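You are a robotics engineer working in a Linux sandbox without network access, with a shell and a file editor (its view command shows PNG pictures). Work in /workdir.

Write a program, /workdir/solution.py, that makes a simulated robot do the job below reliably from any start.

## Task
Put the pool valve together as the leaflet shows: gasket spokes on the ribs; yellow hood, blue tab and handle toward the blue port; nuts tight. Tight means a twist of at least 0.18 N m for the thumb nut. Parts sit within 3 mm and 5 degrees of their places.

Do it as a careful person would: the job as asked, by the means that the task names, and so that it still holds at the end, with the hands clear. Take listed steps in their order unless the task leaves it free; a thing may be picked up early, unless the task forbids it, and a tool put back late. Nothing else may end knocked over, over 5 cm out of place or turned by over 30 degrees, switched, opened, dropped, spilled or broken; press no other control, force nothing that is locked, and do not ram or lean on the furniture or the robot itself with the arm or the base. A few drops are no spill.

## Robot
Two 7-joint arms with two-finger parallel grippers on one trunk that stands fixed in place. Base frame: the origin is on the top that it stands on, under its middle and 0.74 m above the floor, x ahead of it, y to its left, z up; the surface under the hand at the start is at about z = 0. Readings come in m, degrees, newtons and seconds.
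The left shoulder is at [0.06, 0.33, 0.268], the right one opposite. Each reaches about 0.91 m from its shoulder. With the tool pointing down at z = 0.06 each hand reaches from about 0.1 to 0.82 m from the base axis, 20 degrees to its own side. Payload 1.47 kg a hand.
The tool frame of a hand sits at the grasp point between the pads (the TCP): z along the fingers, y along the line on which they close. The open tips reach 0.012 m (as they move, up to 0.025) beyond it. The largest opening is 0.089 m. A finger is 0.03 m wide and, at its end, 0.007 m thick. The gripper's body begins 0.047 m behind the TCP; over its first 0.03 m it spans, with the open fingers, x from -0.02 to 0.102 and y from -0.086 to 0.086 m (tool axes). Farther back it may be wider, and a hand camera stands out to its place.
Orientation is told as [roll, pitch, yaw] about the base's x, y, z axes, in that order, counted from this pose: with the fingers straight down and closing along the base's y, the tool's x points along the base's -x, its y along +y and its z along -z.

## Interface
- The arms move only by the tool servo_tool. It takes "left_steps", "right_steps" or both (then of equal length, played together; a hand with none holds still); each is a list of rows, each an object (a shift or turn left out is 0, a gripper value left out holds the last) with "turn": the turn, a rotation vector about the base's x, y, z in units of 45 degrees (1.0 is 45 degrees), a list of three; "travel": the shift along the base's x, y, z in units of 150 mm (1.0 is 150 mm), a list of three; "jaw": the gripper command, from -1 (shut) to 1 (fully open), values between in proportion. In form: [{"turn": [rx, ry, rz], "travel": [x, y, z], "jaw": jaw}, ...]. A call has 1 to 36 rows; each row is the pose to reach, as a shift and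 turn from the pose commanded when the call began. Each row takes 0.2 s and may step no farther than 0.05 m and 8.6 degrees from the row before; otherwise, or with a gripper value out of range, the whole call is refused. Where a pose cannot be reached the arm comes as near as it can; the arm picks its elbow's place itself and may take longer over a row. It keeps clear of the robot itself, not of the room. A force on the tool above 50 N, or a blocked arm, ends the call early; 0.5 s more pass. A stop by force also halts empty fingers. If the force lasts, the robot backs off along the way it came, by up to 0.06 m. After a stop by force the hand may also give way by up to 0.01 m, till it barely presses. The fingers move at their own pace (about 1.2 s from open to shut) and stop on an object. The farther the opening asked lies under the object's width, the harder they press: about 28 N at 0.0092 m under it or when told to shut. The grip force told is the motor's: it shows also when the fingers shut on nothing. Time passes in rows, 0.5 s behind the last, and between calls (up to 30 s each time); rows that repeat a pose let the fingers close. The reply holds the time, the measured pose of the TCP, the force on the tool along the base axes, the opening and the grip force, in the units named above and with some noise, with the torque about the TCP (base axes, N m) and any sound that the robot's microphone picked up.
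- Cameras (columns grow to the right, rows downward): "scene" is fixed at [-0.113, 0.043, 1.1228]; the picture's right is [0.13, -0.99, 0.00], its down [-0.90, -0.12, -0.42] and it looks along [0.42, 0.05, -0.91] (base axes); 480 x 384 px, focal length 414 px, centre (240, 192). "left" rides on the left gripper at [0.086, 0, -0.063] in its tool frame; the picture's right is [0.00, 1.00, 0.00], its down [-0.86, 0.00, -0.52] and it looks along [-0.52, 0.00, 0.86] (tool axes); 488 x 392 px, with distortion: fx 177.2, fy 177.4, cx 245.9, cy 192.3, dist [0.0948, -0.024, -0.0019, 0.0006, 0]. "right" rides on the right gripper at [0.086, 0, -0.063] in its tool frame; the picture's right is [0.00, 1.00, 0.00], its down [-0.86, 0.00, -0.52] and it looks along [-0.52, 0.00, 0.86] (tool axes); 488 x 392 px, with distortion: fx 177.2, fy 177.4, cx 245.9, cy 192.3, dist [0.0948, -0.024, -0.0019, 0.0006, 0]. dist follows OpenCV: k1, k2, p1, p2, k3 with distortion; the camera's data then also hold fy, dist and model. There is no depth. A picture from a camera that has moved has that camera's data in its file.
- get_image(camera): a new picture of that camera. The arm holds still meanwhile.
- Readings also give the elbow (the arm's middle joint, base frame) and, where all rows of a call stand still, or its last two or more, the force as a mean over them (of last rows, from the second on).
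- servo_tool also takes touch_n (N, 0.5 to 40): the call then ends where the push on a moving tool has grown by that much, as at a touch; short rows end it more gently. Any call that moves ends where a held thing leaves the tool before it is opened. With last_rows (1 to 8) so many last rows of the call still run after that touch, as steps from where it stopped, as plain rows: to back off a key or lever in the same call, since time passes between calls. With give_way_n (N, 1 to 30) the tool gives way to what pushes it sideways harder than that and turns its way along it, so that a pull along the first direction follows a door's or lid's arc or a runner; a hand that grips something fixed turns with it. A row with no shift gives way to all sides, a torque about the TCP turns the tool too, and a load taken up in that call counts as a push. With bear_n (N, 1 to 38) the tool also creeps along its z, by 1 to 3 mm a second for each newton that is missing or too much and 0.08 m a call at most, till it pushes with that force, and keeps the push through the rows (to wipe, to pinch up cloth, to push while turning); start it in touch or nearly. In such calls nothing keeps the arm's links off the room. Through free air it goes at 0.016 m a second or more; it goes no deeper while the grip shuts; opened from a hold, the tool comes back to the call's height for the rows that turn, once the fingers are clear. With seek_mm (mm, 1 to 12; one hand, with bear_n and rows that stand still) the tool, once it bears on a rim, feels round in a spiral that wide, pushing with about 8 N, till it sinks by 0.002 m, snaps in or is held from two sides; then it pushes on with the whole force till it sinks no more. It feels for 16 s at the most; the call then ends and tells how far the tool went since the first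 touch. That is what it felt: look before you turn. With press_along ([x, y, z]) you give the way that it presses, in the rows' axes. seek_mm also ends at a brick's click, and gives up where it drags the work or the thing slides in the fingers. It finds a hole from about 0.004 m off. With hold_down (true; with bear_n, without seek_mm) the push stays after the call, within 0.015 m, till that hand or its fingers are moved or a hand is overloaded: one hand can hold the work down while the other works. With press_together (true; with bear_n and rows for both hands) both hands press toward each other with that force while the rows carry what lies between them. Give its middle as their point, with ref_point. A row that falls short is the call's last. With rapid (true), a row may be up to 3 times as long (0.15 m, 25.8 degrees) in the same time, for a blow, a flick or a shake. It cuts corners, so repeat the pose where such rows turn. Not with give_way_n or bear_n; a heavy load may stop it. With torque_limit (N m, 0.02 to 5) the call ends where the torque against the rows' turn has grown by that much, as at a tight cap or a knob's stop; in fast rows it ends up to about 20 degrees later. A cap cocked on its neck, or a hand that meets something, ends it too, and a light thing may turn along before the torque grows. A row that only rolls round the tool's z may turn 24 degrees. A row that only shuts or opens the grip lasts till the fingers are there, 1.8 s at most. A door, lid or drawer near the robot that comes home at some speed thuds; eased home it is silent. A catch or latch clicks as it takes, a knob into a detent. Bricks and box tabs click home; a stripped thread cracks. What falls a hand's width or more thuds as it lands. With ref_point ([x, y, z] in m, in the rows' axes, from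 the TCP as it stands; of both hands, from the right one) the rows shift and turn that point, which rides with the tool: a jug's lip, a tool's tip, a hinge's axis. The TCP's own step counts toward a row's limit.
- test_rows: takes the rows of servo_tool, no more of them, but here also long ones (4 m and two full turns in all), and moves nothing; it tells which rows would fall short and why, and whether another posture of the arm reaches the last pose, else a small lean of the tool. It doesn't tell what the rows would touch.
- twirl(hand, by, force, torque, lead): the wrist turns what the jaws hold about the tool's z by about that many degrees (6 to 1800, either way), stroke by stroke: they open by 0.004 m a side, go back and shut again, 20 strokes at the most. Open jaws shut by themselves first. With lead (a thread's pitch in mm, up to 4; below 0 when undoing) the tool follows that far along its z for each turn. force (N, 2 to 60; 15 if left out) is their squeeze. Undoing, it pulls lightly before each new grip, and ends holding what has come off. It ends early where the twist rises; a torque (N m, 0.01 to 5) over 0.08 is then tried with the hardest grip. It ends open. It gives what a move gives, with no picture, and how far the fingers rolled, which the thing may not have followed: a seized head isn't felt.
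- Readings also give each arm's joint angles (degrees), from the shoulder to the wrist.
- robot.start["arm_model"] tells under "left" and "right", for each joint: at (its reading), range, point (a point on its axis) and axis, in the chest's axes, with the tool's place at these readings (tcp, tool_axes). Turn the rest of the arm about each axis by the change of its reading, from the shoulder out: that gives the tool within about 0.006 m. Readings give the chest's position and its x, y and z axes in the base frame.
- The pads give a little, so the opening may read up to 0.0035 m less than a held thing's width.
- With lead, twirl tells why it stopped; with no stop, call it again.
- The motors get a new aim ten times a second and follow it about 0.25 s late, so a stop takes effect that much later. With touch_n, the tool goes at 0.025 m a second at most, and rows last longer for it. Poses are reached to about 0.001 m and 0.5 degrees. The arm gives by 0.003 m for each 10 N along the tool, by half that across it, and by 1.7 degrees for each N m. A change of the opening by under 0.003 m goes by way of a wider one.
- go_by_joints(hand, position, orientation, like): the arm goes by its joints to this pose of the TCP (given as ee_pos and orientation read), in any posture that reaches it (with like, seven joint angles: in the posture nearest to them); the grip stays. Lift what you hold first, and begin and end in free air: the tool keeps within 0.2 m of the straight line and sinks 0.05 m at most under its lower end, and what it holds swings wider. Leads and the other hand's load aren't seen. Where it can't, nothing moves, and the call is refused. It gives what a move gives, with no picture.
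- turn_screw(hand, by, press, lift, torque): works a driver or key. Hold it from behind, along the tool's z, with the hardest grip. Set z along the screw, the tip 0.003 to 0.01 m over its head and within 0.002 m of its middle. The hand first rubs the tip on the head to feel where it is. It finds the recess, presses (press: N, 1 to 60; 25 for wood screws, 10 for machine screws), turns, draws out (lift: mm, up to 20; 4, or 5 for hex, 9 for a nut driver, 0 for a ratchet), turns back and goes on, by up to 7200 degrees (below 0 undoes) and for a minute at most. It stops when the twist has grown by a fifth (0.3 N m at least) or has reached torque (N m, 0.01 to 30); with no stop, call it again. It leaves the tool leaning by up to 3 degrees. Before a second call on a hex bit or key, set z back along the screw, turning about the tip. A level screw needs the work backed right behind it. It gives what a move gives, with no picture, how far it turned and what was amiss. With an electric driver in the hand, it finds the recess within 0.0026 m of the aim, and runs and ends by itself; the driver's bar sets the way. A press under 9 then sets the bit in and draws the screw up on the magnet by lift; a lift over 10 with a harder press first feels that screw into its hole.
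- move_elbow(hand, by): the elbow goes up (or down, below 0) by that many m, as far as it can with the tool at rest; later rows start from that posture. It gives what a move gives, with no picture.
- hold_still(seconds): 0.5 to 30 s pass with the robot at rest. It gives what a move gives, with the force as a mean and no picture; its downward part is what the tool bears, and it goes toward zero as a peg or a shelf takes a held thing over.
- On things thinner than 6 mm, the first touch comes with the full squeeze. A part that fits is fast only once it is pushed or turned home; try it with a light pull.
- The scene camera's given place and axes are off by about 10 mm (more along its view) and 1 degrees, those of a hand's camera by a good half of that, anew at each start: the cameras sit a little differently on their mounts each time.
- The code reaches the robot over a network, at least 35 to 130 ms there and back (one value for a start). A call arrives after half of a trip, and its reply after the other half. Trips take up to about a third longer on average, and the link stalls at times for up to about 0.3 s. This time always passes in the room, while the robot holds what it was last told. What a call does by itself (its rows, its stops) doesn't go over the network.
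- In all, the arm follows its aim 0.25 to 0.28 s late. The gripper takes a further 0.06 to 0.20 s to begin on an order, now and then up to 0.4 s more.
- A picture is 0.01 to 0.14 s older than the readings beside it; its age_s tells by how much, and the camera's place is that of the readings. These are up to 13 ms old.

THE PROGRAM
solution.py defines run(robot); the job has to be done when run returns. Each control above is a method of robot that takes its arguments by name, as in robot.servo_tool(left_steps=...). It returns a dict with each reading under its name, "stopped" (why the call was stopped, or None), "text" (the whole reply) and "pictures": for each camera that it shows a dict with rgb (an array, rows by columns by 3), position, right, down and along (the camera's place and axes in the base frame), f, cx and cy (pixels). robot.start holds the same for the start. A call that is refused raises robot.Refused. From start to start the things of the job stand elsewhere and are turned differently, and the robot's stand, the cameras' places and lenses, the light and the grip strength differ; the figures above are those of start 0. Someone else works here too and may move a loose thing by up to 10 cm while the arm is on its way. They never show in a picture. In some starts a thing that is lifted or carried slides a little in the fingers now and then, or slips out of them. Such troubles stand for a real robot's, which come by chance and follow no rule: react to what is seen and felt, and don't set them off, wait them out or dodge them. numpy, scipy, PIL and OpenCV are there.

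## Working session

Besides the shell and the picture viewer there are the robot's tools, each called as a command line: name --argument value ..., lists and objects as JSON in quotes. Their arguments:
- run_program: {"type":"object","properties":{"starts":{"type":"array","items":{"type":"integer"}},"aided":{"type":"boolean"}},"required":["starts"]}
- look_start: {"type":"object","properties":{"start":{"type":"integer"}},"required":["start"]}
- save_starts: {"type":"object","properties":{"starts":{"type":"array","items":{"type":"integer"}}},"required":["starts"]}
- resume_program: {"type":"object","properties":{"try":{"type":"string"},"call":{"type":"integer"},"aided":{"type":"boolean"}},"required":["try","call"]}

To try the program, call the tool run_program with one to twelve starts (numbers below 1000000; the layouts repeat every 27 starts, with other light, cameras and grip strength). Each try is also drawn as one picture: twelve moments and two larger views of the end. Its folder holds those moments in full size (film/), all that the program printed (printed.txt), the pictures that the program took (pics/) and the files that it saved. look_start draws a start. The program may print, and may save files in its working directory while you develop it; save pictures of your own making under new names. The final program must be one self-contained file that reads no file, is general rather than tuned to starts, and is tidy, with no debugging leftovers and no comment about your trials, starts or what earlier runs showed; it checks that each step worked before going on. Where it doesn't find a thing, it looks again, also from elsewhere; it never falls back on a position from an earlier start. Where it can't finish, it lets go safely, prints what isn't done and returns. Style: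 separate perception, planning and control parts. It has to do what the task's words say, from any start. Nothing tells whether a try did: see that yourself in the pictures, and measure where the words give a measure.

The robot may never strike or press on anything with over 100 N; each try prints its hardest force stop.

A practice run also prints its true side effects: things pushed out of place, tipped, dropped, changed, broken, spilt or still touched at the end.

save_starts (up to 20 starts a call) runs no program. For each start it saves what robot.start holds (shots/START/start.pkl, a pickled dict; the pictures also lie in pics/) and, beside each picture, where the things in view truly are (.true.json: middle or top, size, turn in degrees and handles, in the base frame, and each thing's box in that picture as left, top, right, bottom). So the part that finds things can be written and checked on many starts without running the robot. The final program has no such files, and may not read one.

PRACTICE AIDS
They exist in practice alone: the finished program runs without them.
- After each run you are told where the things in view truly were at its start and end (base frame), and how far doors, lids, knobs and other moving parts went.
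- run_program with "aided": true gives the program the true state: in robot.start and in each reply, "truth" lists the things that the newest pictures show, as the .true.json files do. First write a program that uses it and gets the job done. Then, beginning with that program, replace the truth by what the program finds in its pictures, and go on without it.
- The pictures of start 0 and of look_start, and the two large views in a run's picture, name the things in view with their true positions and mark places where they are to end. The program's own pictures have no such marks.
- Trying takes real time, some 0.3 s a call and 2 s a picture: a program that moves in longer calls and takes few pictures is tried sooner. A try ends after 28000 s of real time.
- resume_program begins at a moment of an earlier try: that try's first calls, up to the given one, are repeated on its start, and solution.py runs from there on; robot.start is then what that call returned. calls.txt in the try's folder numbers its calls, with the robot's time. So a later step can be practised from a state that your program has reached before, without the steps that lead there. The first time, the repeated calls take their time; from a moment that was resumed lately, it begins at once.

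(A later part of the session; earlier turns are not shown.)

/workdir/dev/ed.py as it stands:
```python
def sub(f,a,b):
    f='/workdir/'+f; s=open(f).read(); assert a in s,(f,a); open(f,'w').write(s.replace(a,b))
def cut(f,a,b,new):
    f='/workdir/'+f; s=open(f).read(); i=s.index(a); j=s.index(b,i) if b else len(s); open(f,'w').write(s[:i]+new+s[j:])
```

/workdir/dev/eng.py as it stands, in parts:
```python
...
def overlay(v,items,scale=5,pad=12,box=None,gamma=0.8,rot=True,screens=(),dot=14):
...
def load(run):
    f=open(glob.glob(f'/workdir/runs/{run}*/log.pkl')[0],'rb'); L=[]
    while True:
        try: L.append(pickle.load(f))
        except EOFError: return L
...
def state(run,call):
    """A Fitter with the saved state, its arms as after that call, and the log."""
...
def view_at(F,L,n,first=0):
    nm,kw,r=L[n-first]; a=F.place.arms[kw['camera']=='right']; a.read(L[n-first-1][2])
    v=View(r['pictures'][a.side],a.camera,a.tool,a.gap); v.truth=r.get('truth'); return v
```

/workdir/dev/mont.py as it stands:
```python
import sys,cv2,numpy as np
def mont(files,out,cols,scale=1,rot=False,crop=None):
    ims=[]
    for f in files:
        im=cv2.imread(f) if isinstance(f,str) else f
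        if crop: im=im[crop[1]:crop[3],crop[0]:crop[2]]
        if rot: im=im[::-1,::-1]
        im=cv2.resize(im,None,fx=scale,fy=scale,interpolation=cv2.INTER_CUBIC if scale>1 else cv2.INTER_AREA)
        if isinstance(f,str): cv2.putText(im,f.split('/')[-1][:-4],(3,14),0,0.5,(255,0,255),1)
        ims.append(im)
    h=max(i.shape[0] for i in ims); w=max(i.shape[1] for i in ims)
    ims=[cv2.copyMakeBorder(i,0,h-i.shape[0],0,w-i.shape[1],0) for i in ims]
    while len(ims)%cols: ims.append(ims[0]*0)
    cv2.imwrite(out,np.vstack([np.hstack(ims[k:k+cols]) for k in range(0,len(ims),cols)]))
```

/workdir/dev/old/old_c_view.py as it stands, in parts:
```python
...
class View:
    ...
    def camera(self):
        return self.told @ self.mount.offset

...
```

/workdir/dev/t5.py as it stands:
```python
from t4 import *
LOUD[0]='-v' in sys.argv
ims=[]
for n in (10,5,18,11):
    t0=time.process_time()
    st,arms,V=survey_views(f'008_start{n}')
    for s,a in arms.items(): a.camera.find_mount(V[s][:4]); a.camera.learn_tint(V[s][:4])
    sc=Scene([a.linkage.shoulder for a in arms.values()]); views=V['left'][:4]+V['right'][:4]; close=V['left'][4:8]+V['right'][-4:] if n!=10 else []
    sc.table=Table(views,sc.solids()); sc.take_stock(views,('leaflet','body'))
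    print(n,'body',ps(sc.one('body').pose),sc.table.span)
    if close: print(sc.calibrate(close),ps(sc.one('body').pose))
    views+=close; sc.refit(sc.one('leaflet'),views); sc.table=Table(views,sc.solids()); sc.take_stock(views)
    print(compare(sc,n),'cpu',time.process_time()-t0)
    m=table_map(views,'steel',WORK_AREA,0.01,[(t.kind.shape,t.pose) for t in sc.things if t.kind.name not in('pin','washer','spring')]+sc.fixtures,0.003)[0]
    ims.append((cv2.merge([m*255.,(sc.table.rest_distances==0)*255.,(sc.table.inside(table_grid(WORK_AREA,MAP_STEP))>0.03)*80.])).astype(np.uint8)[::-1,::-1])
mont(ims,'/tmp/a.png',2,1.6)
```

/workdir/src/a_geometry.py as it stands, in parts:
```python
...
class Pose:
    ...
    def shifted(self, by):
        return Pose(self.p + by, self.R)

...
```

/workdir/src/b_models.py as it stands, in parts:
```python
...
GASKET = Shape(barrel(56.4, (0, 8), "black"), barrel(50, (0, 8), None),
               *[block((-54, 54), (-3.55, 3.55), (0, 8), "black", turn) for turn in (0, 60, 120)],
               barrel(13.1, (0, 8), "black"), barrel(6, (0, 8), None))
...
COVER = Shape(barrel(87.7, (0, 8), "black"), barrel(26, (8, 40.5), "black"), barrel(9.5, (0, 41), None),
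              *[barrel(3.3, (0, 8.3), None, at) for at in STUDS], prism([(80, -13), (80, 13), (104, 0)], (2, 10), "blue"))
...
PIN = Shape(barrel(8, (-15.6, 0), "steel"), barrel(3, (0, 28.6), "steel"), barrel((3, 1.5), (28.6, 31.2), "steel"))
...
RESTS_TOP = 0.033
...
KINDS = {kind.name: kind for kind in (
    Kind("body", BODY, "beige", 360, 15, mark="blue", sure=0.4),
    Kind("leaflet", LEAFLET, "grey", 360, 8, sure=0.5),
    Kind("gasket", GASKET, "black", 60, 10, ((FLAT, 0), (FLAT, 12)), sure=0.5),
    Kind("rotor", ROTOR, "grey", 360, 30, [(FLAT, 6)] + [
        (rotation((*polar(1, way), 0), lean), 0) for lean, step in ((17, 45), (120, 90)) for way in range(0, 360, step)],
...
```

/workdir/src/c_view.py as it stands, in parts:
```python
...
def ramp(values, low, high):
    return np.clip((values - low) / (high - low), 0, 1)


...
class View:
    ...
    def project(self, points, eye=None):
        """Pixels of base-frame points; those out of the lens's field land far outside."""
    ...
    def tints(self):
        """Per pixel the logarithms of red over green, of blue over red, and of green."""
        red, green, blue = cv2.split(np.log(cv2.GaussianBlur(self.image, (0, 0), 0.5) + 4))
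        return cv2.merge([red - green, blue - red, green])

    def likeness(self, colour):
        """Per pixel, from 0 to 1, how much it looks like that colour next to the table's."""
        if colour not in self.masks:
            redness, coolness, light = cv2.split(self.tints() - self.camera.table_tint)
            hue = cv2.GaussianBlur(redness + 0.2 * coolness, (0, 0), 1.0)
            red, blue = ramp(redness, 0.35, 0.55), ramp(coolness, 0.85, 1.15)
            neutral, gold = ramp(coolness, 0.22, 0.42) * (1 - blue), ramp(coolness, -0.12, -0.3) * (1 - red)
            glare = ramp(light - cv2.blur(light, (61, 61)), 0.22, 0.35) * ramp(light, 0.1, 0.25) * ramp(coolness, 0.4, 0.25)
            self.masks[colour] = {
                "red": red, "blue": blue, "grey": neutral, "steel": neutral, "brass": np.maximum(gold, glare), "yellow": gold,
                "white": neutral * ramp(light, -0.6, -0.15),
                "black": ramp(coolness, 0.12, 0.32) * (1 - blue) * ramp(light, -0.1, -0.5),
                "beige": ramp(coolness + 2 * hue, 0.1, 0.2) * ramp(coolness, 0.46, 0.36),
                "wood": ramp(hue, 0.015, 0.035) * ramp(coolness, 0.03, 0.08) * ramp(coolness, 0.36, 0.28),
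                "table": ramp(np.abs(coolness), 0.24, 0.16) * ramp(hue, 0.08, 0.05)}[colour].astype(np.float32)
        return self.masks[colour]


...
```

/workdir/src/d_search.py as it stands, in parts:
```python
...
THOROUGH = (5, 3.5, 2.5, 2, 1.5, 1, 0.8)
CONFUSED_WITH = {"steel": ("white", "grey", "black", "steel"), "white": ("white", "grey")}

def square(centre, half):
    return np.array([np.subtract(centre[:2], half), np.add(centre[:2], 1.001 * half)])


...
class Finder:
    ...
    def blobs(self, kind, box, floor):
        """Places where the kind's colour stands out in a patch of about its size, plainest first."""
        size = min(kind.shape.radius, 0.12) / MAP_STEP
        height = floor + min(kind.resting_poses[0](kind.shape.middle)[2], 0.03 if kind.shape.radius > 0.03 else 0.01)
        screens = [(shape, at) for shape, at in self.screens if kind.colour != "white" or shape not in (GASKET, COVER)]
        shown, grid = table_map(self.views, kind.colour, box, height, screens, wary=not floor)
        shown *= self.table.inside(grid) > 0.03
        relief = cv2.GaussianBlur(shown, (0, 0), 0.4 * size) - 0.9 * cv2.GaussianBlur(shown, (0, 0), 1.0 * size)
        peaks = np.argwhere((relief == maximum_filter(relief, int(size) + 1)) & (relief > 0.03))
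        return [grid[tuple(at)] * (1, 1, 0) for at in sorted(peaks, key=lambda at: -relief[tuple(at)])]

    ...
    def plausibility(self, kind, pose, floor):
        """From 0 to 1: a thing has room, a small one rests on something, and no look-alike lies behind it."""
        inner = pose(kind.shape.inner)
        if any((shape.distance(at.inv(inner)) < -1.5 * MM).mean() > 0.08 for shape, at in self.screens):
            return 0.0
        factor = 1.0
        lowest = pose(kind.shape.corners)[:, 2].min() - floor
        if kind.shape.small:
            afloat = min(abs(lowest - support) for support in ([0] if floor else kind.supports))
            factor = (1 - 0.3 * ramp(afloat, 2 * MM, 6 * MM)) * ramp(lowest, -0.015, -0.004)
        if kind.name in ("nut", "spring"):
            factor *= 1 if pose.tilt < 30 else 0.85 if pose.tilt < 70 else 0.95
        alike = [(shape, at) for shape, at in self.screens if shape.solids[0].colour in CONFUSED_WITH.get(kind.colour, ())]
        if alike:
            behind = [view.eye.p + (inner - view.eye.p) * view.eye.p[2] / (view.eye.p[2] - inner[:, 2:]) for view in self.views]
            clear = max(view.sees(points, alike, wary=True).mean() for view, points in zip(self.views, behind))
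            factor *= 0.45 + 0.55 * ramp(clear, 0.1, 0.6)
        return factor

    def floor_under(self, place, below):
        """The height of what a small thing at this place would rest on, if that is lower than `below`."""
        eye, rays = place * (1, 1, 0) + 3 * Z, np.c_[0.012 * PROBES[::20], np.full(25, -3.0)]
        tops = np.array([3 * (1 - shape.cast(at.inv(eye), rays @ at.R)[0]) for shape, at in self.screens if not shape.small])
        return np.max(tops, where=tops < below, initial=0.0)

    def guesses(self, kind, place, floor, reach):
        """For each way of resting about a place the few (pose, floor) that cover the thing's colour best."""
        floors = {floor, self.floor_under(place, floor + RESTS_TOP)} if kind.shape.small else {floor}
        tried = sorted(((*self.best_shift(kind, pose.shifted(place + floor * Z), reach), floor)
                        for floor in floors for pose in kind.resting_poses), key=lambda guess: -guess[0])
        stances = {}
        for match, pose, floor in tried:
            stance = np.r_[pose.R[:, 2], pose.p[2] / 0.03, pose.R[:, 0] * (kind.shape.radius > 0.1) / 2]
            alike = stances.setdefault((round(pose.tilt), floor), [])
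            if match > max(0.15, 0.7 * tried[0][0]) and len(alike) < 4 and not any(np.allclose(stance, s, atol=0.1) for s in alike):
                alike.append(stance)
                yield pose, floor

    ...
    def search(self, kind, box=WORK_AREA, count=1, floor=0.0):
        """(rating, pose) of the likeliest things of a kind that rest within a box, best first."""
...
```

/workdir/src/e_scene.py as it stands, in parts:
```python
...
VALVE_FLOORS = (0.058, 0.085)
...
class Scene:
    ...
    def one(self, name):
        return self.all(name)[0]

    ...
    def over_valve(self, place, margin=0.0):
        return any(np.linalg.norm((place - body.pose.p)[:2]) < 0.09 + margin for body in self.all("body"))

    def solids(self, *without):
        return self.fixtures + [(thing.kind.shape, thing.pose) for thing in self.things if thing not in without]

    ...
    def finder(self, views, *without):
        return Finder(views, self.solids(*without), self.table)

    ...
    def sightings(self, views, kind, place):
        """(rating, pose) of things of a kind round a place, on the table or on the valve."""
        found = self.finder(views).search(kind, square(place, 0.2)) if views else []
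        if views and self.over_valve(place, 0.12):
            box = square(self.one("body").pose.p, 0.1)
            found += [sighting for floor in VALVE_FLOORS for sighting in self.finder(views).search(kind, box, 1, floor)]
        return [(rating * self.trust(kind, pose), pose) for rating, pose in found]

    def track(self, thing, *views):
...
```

```bash
cd /workdir/dev; cat > t18.py <<'E'
from eng import *
F,_=state('016',508)
def views(run,first=508):
    L=load(run); out=[]
    for i,(n,kw,r) in enumerate(L):
        if n=='get_image': v=view_at(F,L,i+first,first); v.n=i+first; v.clock=L[i-1][2]['clock']; out.append(v)
    return out
if __name__=='__main__':
    V=[v for v in views('017') if 985<v.clock<1035]; ims=[]
    for v in V[:2]+V[4:6]:
        c=v.project(np.array([0.34,0.1,0.09])); b=[max(0,int(c[0]-100)),max(0,int(c[1]-90)),int(c[0]+100),int(c[1]+90)]
        ims.append(overlay(v,[],2,box=b))
        red,cool,light=cv2.split(v.tints()-v.camera.table_tint)
        for m in (v.likeness('steel'),v.likeness('steel')*ramp(light,-0.7,-0.3)):
            ims.append(cv2.resize(cv2.merge([(255*m[b[1]:b[3],b[0]:b[2]]).astype(np.uint8)]*3),None,fx=2,fy=2)[::-1,::-1])
    mont(ims,'/tmp/a.png',3,1.0)
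E
python3 t18.py
```

```text
(no output)
```

View /tmp/a.png

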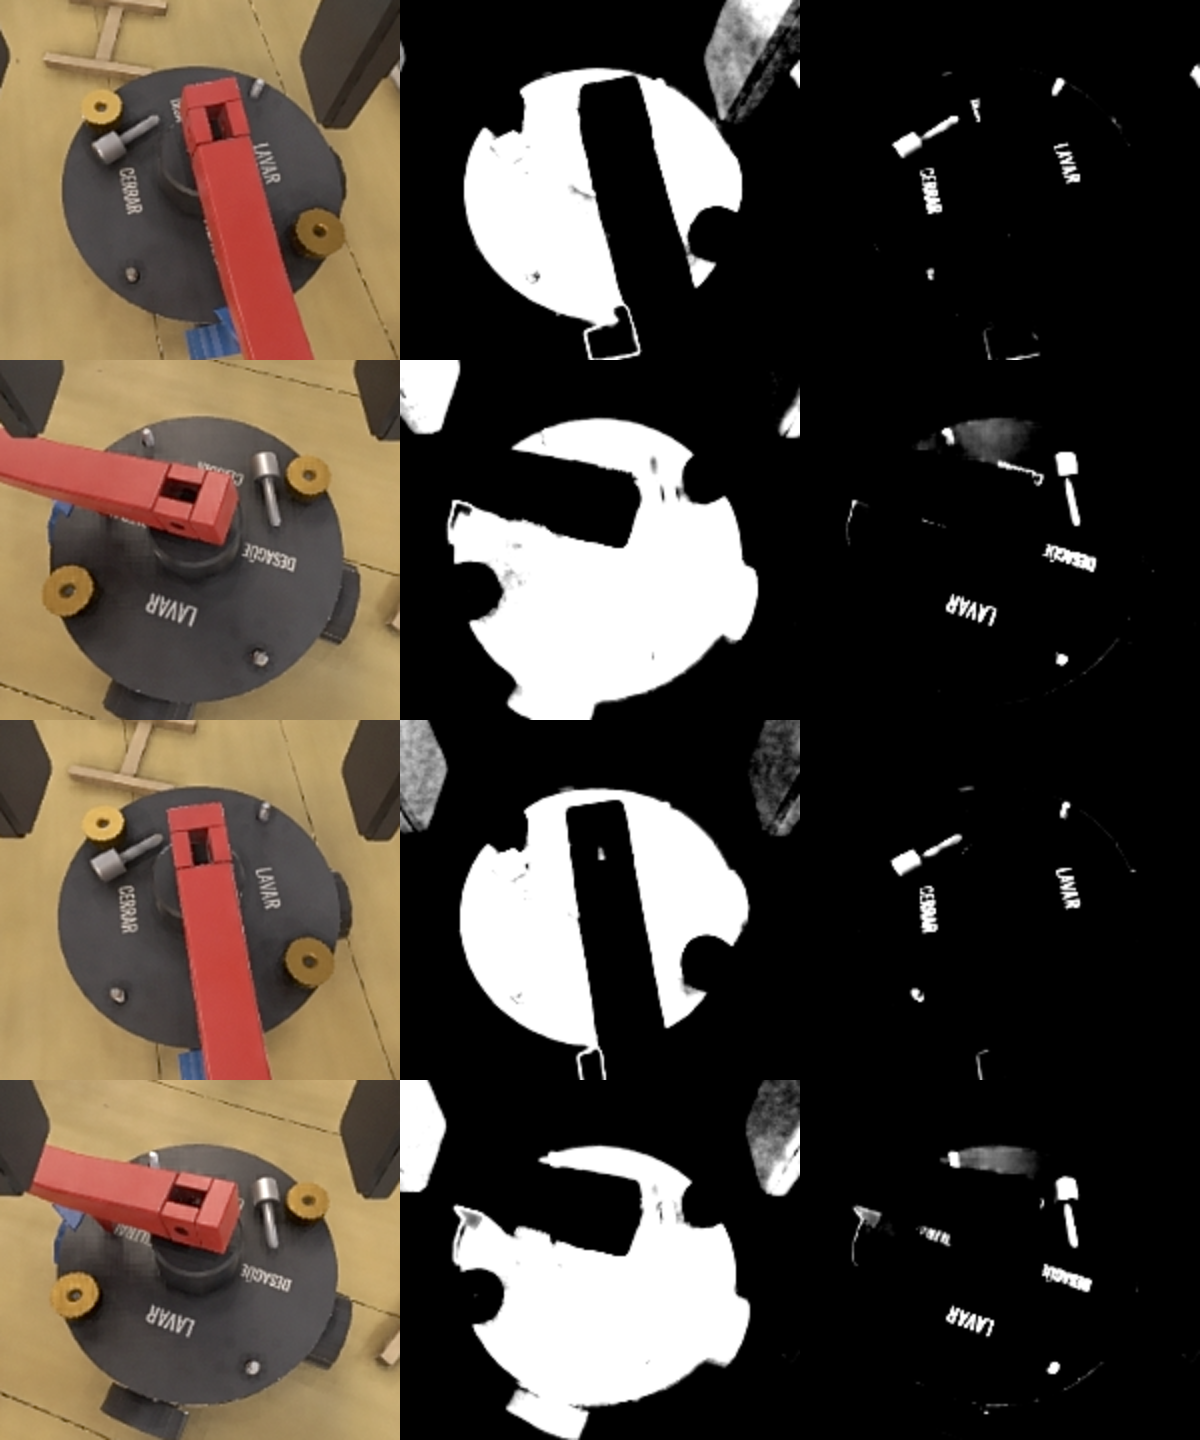

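```bash
cd /workdir/dev; export OPENBLAS_NUM_THREADS=1; cat > /tmp/e3.py <<'E'
import sys; sys.path.append('/workdir/dev')
from ed import *
c='src/c_view.py'; d='src/d_search.py'; e='src/e_scene.py'
sub(c,'''"grey": neutral, "steel": neutral, "brass": np.maximum(gold, glare), "yellow": gold,
                "white": neutral * ramp(light, -0.6, -0.15),''','''"grey": neutral, "brass": np.maximum(gold, glare), "yellow": gold,
                "steel": neutral * ramp(light, -0.85, -0.5), "white": neutral * ramp(light, -0.6, -0.15),''')
sub(d,'''        floors = {floor, self.floor_under(place, floor + RESTS_TOP)} if kind.shape.small else {floor}
''','''        floors = {floor}
        if kind.shape.small:
            floors = {self.floor_under(place, floor + RESTS_TOP)} | (floors if floor < RESTS_TOP else set())
''')
sub(d,'''CONFUSED_WITH = {"steel": ("white", "grey", "black", "steel"), "white": ("white", "grey")}''','''PALE = ("white", "grey", "steel")''')
sub(d,'''shape.solids[0].colour in CONFUSED_WITH.get(kind.colour, ())]''','''shape.solids[0].colour in PALE]''')
sub(d,'''        if alike:
''','''        if alike and kind.shape.small and kind.colour in PALE and not floor:
''')
sub(d,'''if kind.colour != "white" or shape not in (GASKET, COVER)]''','''if not kind.shape.small or shape not in (GASKET, COVER) or floor]''')
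sub(e,'''            box = square(self.one("body").pose.p, 0.1)
            found += [sighting for floor in VALVE_FLOORS for sighting in self.finder(views).search(kind, box, 1, floor)]
''','''            box = square(self.one("body").pose.p, 0.1)
            found += [(rating, pose) for floor in VALVE_FLOORS for rating, pose in self.finder(views).search(kind, box, 1, floor)
                      if self.over_valve(pose(kind.shape.middle))]
''')
E
python3 /tmp/e3.py
cat > t19.py <<'E'
from t18 import *
sc=F.scene; sc.things=[t for t in sc.things if t.kind.name!='pin']
for t in sc.things:
    if t.kind.name=='nut' and abs(t.pose.p[0]-t.pose.p[1]-0.24)<0.01: t.pose=t.pose.shifted(np.array([0,0,-1]))
for run in ('017','018'):
    V=[v for v in views(run) if 955<v.clock<1100 and (run=='018' or v.clock>985)]
    for a,b in zip(V[::2],V[1::2]):
        t0=time.time(); pl=np.array([0.34,0.1,0]); S=sorted(sc.sightings([a,b],KINDS['pin'],pl),key=lambda s:-s[0])
        print(run,a.n,[(round(r,2),np.round(p(PIN.middle)*1e3).tolist(),round(p.tilt)) for r,p in S[:3]],'%.1f'%(time.time()-t0))
E
(python3 t5.py -v > /tmp/t5.out 2>&1 &); python3 t19.py; sleep 45; grep -v "nut\|cover\|rotor\|leaflet\|body" /tmp/t5.out
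```

```text
017 555 [(np.float64(0.66), [301.0, 134.0, 100.0], 88), (np.float64(0.3), [277.0, 84.0, 97.0], 100)] 1.2
017 561 [(np.float64(0.34), [333.0, 46.0, 98.0], 99), (np.float64(0.22), [345.0, 13.0, 100.0], 99), (np.float64(0.2), [387.0, 111.0, 97.0], 100)] 4.1
017 567 [(np.float64(0.69), [301.0, 133.0, 100.0], 88), (np.float64(0.3), [384.0, 109.0, 99.0], 100)] 1.2
017 573 [(np.float64(0.37), [328.0, 58.0, 98.0], 101), (np.float64(0.21), [379.0, 88.0, 97.0], 100), (np.float64(0.2), [407.0, 92.0, 97.0], 101)] 3.7
017 579 [(np.float64(0.45), [296.0, 118.0, 111.0], 87), (np.float64(0.39), [320.0, 150.0, 98.0], 100), (np.float64(0.06), [487.0, 37.0, 18.0], 88)] 2.9
017 585 [(np.float64(0.62), [300.0, 134.0, 99.0], 97), (np.float64(0.45), [292.0, 110.0, 99.0], 99)] 1.7
017 591 [(np.float64(0.37), [407.0, 140.0, 12.0], 83), (np.float64(0.37), [327.0, 51.0, 98.0], 100), (np.float64(0.18), [406.0, 98.0, 97.0], 100)] 2.5
018 528 [(np.float64(0.44), [340.0, 135.0, 98.0], 100), (np.float64(0.31), [384.0, 110.0, 98.0], 98), (np.float64(0.28), [342.0, 53.0, 98.0], 99)] 3.7
018 534 [(np.float64(0.51), [320.0, 43.0, 99.0], 98), (np.float64(0.25), [405.0, 93.0, 98.0], 99), (np.float64(0.24), [452.0, -68.0, 18.0], 90)] 2.9
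018 542 [(np.float64(0.58), [341.0, 156.0, 98.0], 99), (np.float64(0.51), [280.0, 70.0, 97.0], 100), (np.float64(0.37), [297.0, 113.0, 99.0], 101)] 2.3
018 548 [(np.float64(0.52), [271.0, 78.0, 98.0], 100), (np.float64(0.25), [323.0, 147.0, 99.0], 101), (np.float64(0.22), [388.0, 92.0, 98.0], 100)] 2.5
018 555 [(np.float64(0.41), [341.0, 136.0, 100.0], 99), (np.float64(0.28), [384.0, 90.0, 98.0], 100), (np.float64(0.25), [450.0, -70.0, 6.0], 100)] 3.3
018 561 [(np.float64(0.52), [326.0, 48.0, 98.0], 99), (np.float64(0.36), [348.0, 13.0, 99.0], 100), (np.float64(0.27), [405.0, 93.0, 98.0], 100)] 4.1
018 567 [(np.float64(0.52), [325.0, 46.0, 99.0], 100), (np.float64(0.26), [451.0, -71.0, 7.0], 100), (np.float64(0.25), [405.0, 93.0, 98.0], 100)] 2.9
stock gasket 0.46 (427.9 126.3 1.6 y8.0 t0.2)
stock handle 0.7 (498.4 -296.9 10.3 y174.5 t87.3)
stock spring 0.42 (187.4 52.7 1.4 y-0.0 t1.6)
0.5188441041611694 (240.0 200.0 -0.0 y-90.0 t0.0)
stock gasket 0.71 (388.1 387.3 2.1 y36.5 t3.7)
stock handle 0.89 (424.1 102.2 12.7 y140.9 t89.7)
stock spring 0.69 (428.6 548.1 -0.5 y0.0 t0.4)
stock pin 0.68 (445.1 -110.6 19.0 y76.2 t89.8)
stock washer 0.51 (331.4 397.9 0.3 y-0.0 t1.0)
0.45899256482235845 (340.1 100.0 0.0 y-90.0 t0.0)
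stock gasket 0.57 (440.4 270.0 8.5 y15.0 t2.7)
stock handle 0.91 (367.1 -49.9 33.1 y-88.3 t0.7)
stock washer 0.72 (447.4 225.3 13.7 y0.0 t5.3)
stock pin 0.66 (443.6 -242.7 18.3 y55.1 t88.1)
stock spring 0.53 (190.4 175.0 -0.3 y0.0 t1.4)
0.4293302753965004 (289.9 -250.0 -0.0 y-90.1 t0.0)
stock gasket 0.55 (394.9 -7.2 9.3 y55.7 t0.8)
stock handle 0.76 (488.3 -233.1 6.3 y-148.4 t21.6)
stock washer 0.74 (427.0 -164.6 -0.4 y0.0 t0.7)
stock spring 0.69 (57.9 -470.5 23.5 y-155.1 t89.9)
```

```bash
cd /workdir && ls && wc -l src/*.py && ls dev && ls -d try* runs* 2>/dev/null | head -30
```

```text
dev
pics
runs
shots
solution.py
src
start0
   217 src/a_geometry.py
   124 src/b_models.py
   208 src/c_view.py
   220 src/d_search.py
   136 src/e_scene.py
   186 src/f_reach.py
   274 src/g_plan.py
   117 src/h_arm.py
   201 src/i_workplace.py
   289 src/j_job.py
  1972 total
bodies.json
build.py
devtail.py
ed.py
eng.py
kin.py
m2.pkl
mont.py
old
replay.py
show.sh
t1.py
t10.py
t11.py
t12.py
t13.py
t14.py
t15.py
t16.py
t17.py
t18.py
t19.py
t2.py
t3.py
t4.py
t5.py
t6.py
t7.py
t8.py
t9.py
x1.py
xlib.py
runs
```

```bash
cd /workdir && cat src/a_geometry.py src/b_models.py
```

```text
import re
from functools import cached_property, lru_cache, partial

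import cv2
import numpy as np
from scipy.linalg import block_diag
from scipy.ndimage import maximum_filter
from scipy.spatial import ConvexHull
from scipy.spatial.transform import Rotation, Slerp

# ======================================================================================
# Geometry: poses and solids
# ======================================================================================

MM = 0.001
X, Y, Z = np.eye(3)


def unit(v):
    return v / np.maximum(np.linalg.norm(v, axis=-1, keepdims=True), 1e-12)


def rotation(axis, degrees):
    return Rotation.from_rotvec(unit(np.asarray(axis, float)) * np.radians(degrees)).as_matrix()


def turn_between(a, b):
    """Rotation vector in degrees that takes the orientation a to b."""
    return Rotation.from_matrix(b @ a.T).as_rotvec(degrees=True)


def angle_between(a, b):
    return np.degrees(np.arctan2(np.linalg.norm(np.cross(a, b)), np.dot(a, b)))


def wrap(degrees, period=360.0):
    return (degrees + period / 2) % period - period / 2


class Pose:
    """A rigid placement; `a @ b` chains two, and `a(points)` maps points."""

    def __init__(self, p=(0, 0, 0), R=np.eye(3)):
        self.p, self.R = np.array(p, float), np.array(R, float)

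    def __matmul__(self, other):
        return Pose(self(other.p), self.R @ other.R)

    def __call__(self, points):
        return np.asarray(points) @ self.R.T + self.p

    @property
    def inv(self):
        return Pose(-self.R.T @ self.p, self.R.T)

    @property
    def yaw(self):
        return np.degrees(np.arctan2(self.R[1, 0], self.R[0, 0]))

    @property
    def tilt(self):
        return angle_between(self.R[:, 2], Z)

    def apart(self, other):
        """How far another pose is from this one, in m and degrees."""
        return np.linalg.norm(other.p - self.p), np.linalg.norm(turn_between(self.R, other.R))

    def shifted(self, by):
        return Pose(self.p + by, self.R)

    def turned(self, R, about=None):
        about = self.p if about is None else about
        return Pose(about + R @ (self.p - about), R @ self.R)

    def nudged(self, step):
        """Shifted by step[:3] and turned about its own origin by step[3:] (radians)."""
        return Pose(self.p + step[:3], Rotation.from_rotvec(step[3:]).as_matrix() @ self.R)


def upright(x, y, z=0.0, yaw=0.0):
    return Pose((x, y, z), rotation(Z, yaw))


class Solid:
    """A convex piece of a shape, given in mm; a colour of None cuts it away."""

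    def __init__(self, corners, colour, lines=None, barrel=None):
        self.corners, self.colour, self.barrel = np.asarray(corners, float) * MM, colour, barrel
        hull = ConvexHull(self.corners)
        keep = np.unique(hull.equations.round(6), axis=0, return_index=True)[1]
        self.planes = hull.equations[keep]
        self.lines = self.creases(hull) if lines is None else lines

    def creases(self, hull):
        lines = []
        for i, face in enumerate(hull.simplices):
            for j in hull.neighbors[i]:
                if j > i and hull.equations[i, :3] @ hull.equations[j, :3] < 0.97:
                    a, b = self.corners[np.intersect1d(face, hull.simplices[j])]
                    count = max(2, int(np.linalg.norm(b - a) / (2.5 * MM)))
                    along = (np.arange(count)[:, None] + 0.5) / count
                    lines.append((a + along * (b - a), np.tile(unit(b - a), (count, 1))))
        return lines


def block(x, y, z, colour, yaw=0.0):
    return Solid(np.array([(a, b, c) for a in x for b in y for c in z]) @ rotation(Z, yaw).T, colour)


def prism(outline, z, colour):
    return Solid([(a, b, c) for a, b in outline for c in z], colour)


def barrel(radius, z, colour, at=(0, 0, 0), axis=Z):
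    """A cylinder, or with two radii a cone, from z[0] to z[1] along an axis through `at`."""
    radii, at, axis = np.broadcast_to(radius, 2), np.asarray(at, float), np.asarray(axis, float)
    u = unit(np.cross(axis, Z if abs(axis[2]) < 0.9 else Y))

    def ring(count):
        a = np.linspace(0, 2 * np.pi, count, endpoint=False)[:, None]
        return np.cos(a) * u + np.sin(a) * np.cross(axis, u)

    sides = 12 if radii.max() < 6 else 24 if radii.max() < 30 else 48
    grow = 1 / np.cos(np.pi / sides) if colour is None else 1
    corners = [at + h * axis + r * grow * ring(sides) for r, h in zip(radii, z)]
    rim = ring(sides * 2)
    lines = [((at + h * axis + r * rim) * MM, np.cross(axis, rim)) for r, h in zip(radii, z)]
    ends = [(at + h * axis) * MM for h in z]
    return Solid(np.vstack(corners), colour, lines, (ends, radii * MM, axis))


class Shape:
    """Solids added and cut away in order, with the edges that a camera can see on them."""

    def __init__(self, *solids):
        self.solids = solids
        self.planes = np.vstack([s.planes for s in solids]).astype(np.float32)
        sizes = [len(s.planes) for s in solids]
        self.firsts = np.cumsum([0] + sizes[:-1])
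        self.filled = np.array([s.colour is not None for s in solids])
        self.inward = np.repeat(np.where(self.filled, 1, -1), sizes).astype(np.float32)
        self.corners = np.vstack([s.corners for s in solids if s.colour])
        self.middle = (self.corners.min(0) + self.corners.max(0)) / 2
        self.radius = np.linalg.norm(self.corners - self.middle, axis=1).max()
        self.small = self.radius < 0.03

    def distance(self, points):
        """A lower bound of the distance to the surface, negative inside."""
        heights = self.planes[:, :3] @ np.asarray(points, np.float32).T + self.planes[:, 3:]
        result = np.full(len(points), np.inf)
        for first, solid in zip(self.firsts, self.solids):
            d = heights[first:first + len(solid.planes)].max(0)
            result = np.minimum(result, d) if solid.colour else np.maximum(result, -d)
        return result

    def cast(self, eye, rays, shrink=0.0):
        """Per ray the multiple of it at which it first meets the shape, and the solid met."""
        height = (self.planes[:, :3] @ eye + self.planes[:, 3] + shrink * self.inward).astype(np.float32)
        slope = np.asarray(rays, np.float32) @ self.planes[:, :3].T
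        slope[slope == 0] = 1e-12
        cross = -height / slope
        enter = np.maximum.reduceat(np.where(slope < 0, cross, -1e9), self.firsts, axis=1)
        leave = np.minimum.reduceat(np.where(slope > 0, cross, 1e9), self.firsts, axis=1)
        probe = np.where(self.filled, enter, leave) + 1e-5
        owner = np.full(probe.shape, -1)
        for k in range(len(self.solids)):
            within = (enter[:, k, None] < probe) & (probe < leave[:, k, None])
            owner[within] = k if self.filled[k] else -1
        probe[(owner < 0) | (probe < 0)] = np.inf
        rows, first = np.arange(len(probe)), probe.argmin(1)
        return probe[rows, first], np.where(np.isfinite(probe[rows, first]), owner[rows, first], -1)

    def is_crease(self, points, tangents):
        side = unit(np.cross(tangents, (0.31, 0.53, 0.79)))
        a = np.linspace(0, 2 * np.pi, 24, endpoint=False)[:, None, None]
        around = points + 0.9 * MM * (np.cos(a) * side + np.sin(a) * np.cross(tangents, side))
        filled = (self.distance(around.reshape(-1, 3)) < 0).reshape(24, -1).mean(0)
        return (filled > 0.04) & (filled < 0.41) | (filled > 0.66) & (filled < 0.88)

    @cached_property
    def edges(self):
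        points, tangents = (np.vstack(v) for v in zip(*[l for s in self.solids for l in s.lines]))
        keep = self.is_crease(points, tangents)
        return points[keep], tangents[keep]

    @cached_property
    def inner(self):
        """Some points spread through the material."""
        points = np.random.default_rng(0).uniform(self.corners.min(0), self.corners.max(0), (3000, 3))
        return points[self.distance(points) < 0][:150]

    def outline(self, eye):
        """Points and tangents of the creases and of the barrels' sides as seen from `eye`."""
        sides = [line for s in self.solids if s.barrel and s.colour for line in barrel_sides(*s.barrel, eye)]
        if not sides:
            return self.edges
        points, tangents = (np.vstack(v) for v in zip(*sides))
        keep = np.abs(self.distance(points)) < 0.4 * MM
        return np.vstack([self.edges[0], points[keep]]), np.vstack([self.edges[1], tangents[keep]])


def barrel_sides(ends, radii, axis, eye):
    """The two lines along which a barrel's wall turns away from the eye."""
    length = np.linalg.norm(ends[1] - ends[0])
    up = (eye - ends[0]) @ axis
    out = eye - ends[0] - up * axis
    cosine = (radii[0] + (radii[1] - radii[0]) * up / length) / max(np.linalg.norm(out), 1e-9)
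    count = int(length / (2 * MM))
    if abs(cosine) >= 1 or count < 2:
        return []
    along, lines = (np.arange(count)[:, None] + 0.5) / count, []
    for sign in (1, -1):
        radial = cosine * unit(out) + sign * np.sqrt(1 - cosine ** 2) * np.cross(axis, unit(out))
        a, b = ends[0] + radii[0] * radial, ends[1] + radii[1] * radial
        lines.append((a + along * (b - a), np.tile(unit(b - a), (count, 1))))
    return lines


# ======================================================================================
# Models: the gripper and the things on the table (solids in mm)
# ======================================================================================

FULL_GAP = 0.0889
CAMERA = Pose((0.0862, 0, -0.063), np.array([(0, 1, 0), (-0.8552, 0, -0.5183), (-0.5183, 0, 0.8552)]).T)
DOWN = np.diag([-1.0, 1.0, -1.0])


def tip_reach(gap):
    """How far the finger tips stand beyond the TCP at this opening."""
    return np.sqrt(0.055 ** 2 - (gap / 2 - 0.009) ** 2) - 0.0299


def polar(radius, degrees):
    return radius * np.cos(np.radians(degrees)), radius * np.sin(np.radians(degrees))


def link(a, b, radius, half_width):
    return Solid([(x, *np.add(end, polar(radius, turn))) for x in (-half_width, half_width)
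                  for end in (a, b) for turn in range(0, 360, 45)], "black")


def slab(outline, half_width, colour):
    """An outline in x and z, spread evenly to both sides in y."""
    return Solid([(x, y, z) for x, z in outline for y in (-half_width, half_width)], colour)


@lru_cache(maxsize=None)
def fingers(gap):
    inner, tip, solids = gap / 2 / MM, tip_reach(gap) / MM - 0.8, []
    for s in (-1, 1):
        joint, elbow = (s * (inner + 11), tip - 46), (s * (inner + 26), tip - 61)
        solids += [block((-14.8, 14.8), (s * inner, s * (inner + 7.5)), (tip - 39, tip), "black"),
                   block((-9, 9), (s * (inner + 5), s * (inner + 12.5)), (tip - 46, tip - 9), "black"),
                   link(joint, (s * 20, -76), 7.5, 15), link(joint, elbow, 7, 7), link(elbow, (s * 35, -91), 7, 7)]
    return Shape(*solids, block((-20, 20), (-50, 50), (-80, -47), "white"))


STUDS = [np.array([*polar(75, turn), 0]) for turn in (45, 225, 135, 315)]
BODY = Shape(
    barrel(83.6, (0, 5.5), "beige"), barrel(65, (1, 84), "beige"), barrel(87.7, (74.7, 85), "beige"),
    barrel(57.9, (50, 120), None), barrel((57.9, 60.8), (80.9, 85), None), barrel(50.1, (8, 50), None),
    *[block((-55, 55), (-4.45, 4.45), (7, 50), "beige", turn) for turn in (0, 60, 120)],
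    barrel(13.3, (7, 50), "beige"), barrel(5.8, (12, 50), None),
    *[barrel(2.7, (85, 105.6), "steel", at) for at in STUDS],
    *[barrel(radius, span, colour, (0, 0, 42), axis) for axis, ring in ((X, "blue"), (Y, "black"), (-X, "black"))
      for radius, span, colour in ((27.5, (87.5, 105.5), ring), (15.5, (87.5, 105.5), None))])
GASKET = Shape(barrel(56.4, (0, 8), "black"), barrel(50, (0, 8), None),
               *[block((-54, 54), (-3.55, 3.55), (0, 8), "black", turn) for turn in (0, 60, 120)],
               barrel(13.1, (0, 8), "black"), barrel(6, (0, 8), None))
ROTOR = Shape(
    barrel(55, (-2, 8), "grey"), barrel(17.8, (8, 18.3), "grey"), barrel(8.9, (18.3, 67), "grey"),
    barrel(4.5, (-16, -2), "grey"), slab([(s * x, z) for s in (-1, 1) for x, z in ((7.6, 67), (7.6, 87.2), (4.8, 90))], 3.8, "grey"),
    barrel(3.8, (-3.8, 3.8), None, (0, 0, 79.5), Y),
    Solid([(*polar(r, turn), z) for turn in (-32, 0, 32)
           for r, z in ((18.6, 8), (18.6, 18.3), (54.8, 8), (48.3, 18.3))], "yellow"))
WASHER = Shape(barrel(17, (0, 6), "white"), barrel(10.1, (0, 6), None))
SPRING = Shape(barrel(15, (0, 24), "steel"), barrel(11.7, (0, 24), None))
COVER = Shape(barrel(87.7, (0, 8), "black"), barrel(26, (8, 40.5), "black"), barrel(9.5, (0, 41), None),
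              *[barrel(3.3, (0, 8.3), None, at) for at in STUDS], prism([(80, -13), (80, 13), (104, 0)], (2, 10), "blue"))
NUT = Shape(barrel(7.5, (0, 6), "brass"), barrel(12.6, (6, 17), "brass"), barrel(3.3, (0, 16), None),
            barrel((3.3, 4.2), (16, 17), None))
HANDLE = Shape(
    slab([(-19.7, 0), (-19.7, 23.6), (9, 23.6), (9, 0)], 12.2, "red"),
    slab([(9, 0), (9, 23.6), (71.8, 21.4), (71.8, 3.4)], 12.2, "red"),
    slab([(71.8, 3.4), (71.8, 21.4), (112.3, 26.1), (112.3, 13.8)], 12.2, "red"),
    slab([(51.6, 5), (74.4, 5), (63.3, -33.9), (70.1, -33.9)], 3.5, "red"),
    block((-8.3, 8.3), (-4.6, 4.6), (0, 23.6), None), barrel(3.8, (-12.2, 12.2), None, (0, 0, 12.3), Y))
PIN = Shape(barrel(8, (-15.6, 0), "steel"), barrel(3, (0, 28.6), "steel"), barrel((3, 1.5), (28.6, 31.2), "steel"))
LEAFLET = Shape(Solid([(x, y, z) for x in (-210, 210) for y, z in ((-96, 0), (45, 265), (50, 265), (96, 0))], "grey"))
ARM_BASE = Shape(barrel(69, (0, 16), "white"), barrel(55, (16, 200), "white"), barrel(64, (200, 320), "white"))
WALL = Shape(block((-200, 1000), (0, 300), (0, 900), "white"))
RESTS_TOP = 0.033
POLE = Shape(block((-130, 55), (-45, 45), (0, 130), "black"), block((-130, 10), (-30, 30), (130, 900), "black"))


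def resting(shape, R):
    """The pose in which a shape with this attitude touches z = 0 and has its middle over the origin."""
    x, y, _ = R @ shape.middle
    return Pose((-x, -y, -(shape.corners @ R[2]).min()), R)


class Kind:
    """A sort of thing: its shape, its symmetry about z in degrees (0: round) and how it may rest.

    `rests` lists attitudes, each with the height of its support; `mark` is a second colour
    that tells which way the thing points.
    """

    def __init__(self, name, shape, colour, period, yaw_step, rests=((np.eye(3), 0),), mark=None, sure=0.6):
        self.name, self.shape, self.colour, self.period, self.mark = name, shape, colour, period, mark
        self.yaw_step, self.sure, self.resting_poses = yaw_step, sure, []
        self.supports = {support * MM for _, support in rests}
        for attitude, support in rests:
            for yaw in np.arange(0, max(period, 1) if abs(attitude[2, 2]) > 0.999 else 360, yaw_step):
                self.resting_poses.append(resting(shape, rotation(Z, yaw) @ attitude).shifted(support * MM * Z))

    def canonical(self, pose):
        """The same placement, told with z up where both ends are alike, and x level where a round thing lies."""
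        if self.name in ("gasket", "washer", "spring") and pose.tilt > 90:
            pose = pose @ Pose(2 * self.shape.middle[2] * Z, rotation(X, 180))
        if not self.period:
            axis = pose.R[:, 2]
            x = unit(np.cross(Z if abs(axis[2]) < 0.9 else Y, axis))
            pose = Pose(pose.p, np.c_[x, np.cross(axis, x), axis])
        return pose


FLAT, ON_SIDE = np.eye(3), rotation(X, 90)
KINDS = {kind.name: kind for kind in (
    Kind("body", BODY, "beige", 360, 15, mark="blue", sure=0.4),
    Kind("leaflet", LEAFLET, "grey", 360, 8, sure=0.5),
    Kind("gasket", GASKET, "black", 60, 10, ((FLAT, 0), (FLAT, 12)), sure=0.5),
    Kind("rotor", ROTOR, "grey", 360, 30, [(FLAT, 6)] + [
        (rotation((*polar(1, way), 0), lean), 0) for lean, step in ((17, 45), (120, 90)) for way in range(0, 360, step)],
        mark="yellow"),
    Kind("washer", WASHER, "white", 0, 45),
    Kind("spring", SPRING, "steel", 0, 30, ((FLAT, 0), (ON_SIDE, 0)), sure=0.7),
    Kind("cover", COVER, "black", 360, 15, mark="blue", sure=0.5),
    Kind("nut", NUT, "brass", 0, 24, [(rotation(X, lean), 0) for lean in (0, 180, 90, 50)]),
    Kind("handle", HANDLE, "red", 360, 15, ((ON_SIDE, 0), (ON_SIDE.T, 0), (FLAT, 0), (rotation(Y, -22), 0))),
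    Kind("pin", PIN, "steel", 0, 20, ((ON_SIDE, 10), (rotation(X, 100), 0))))}
```

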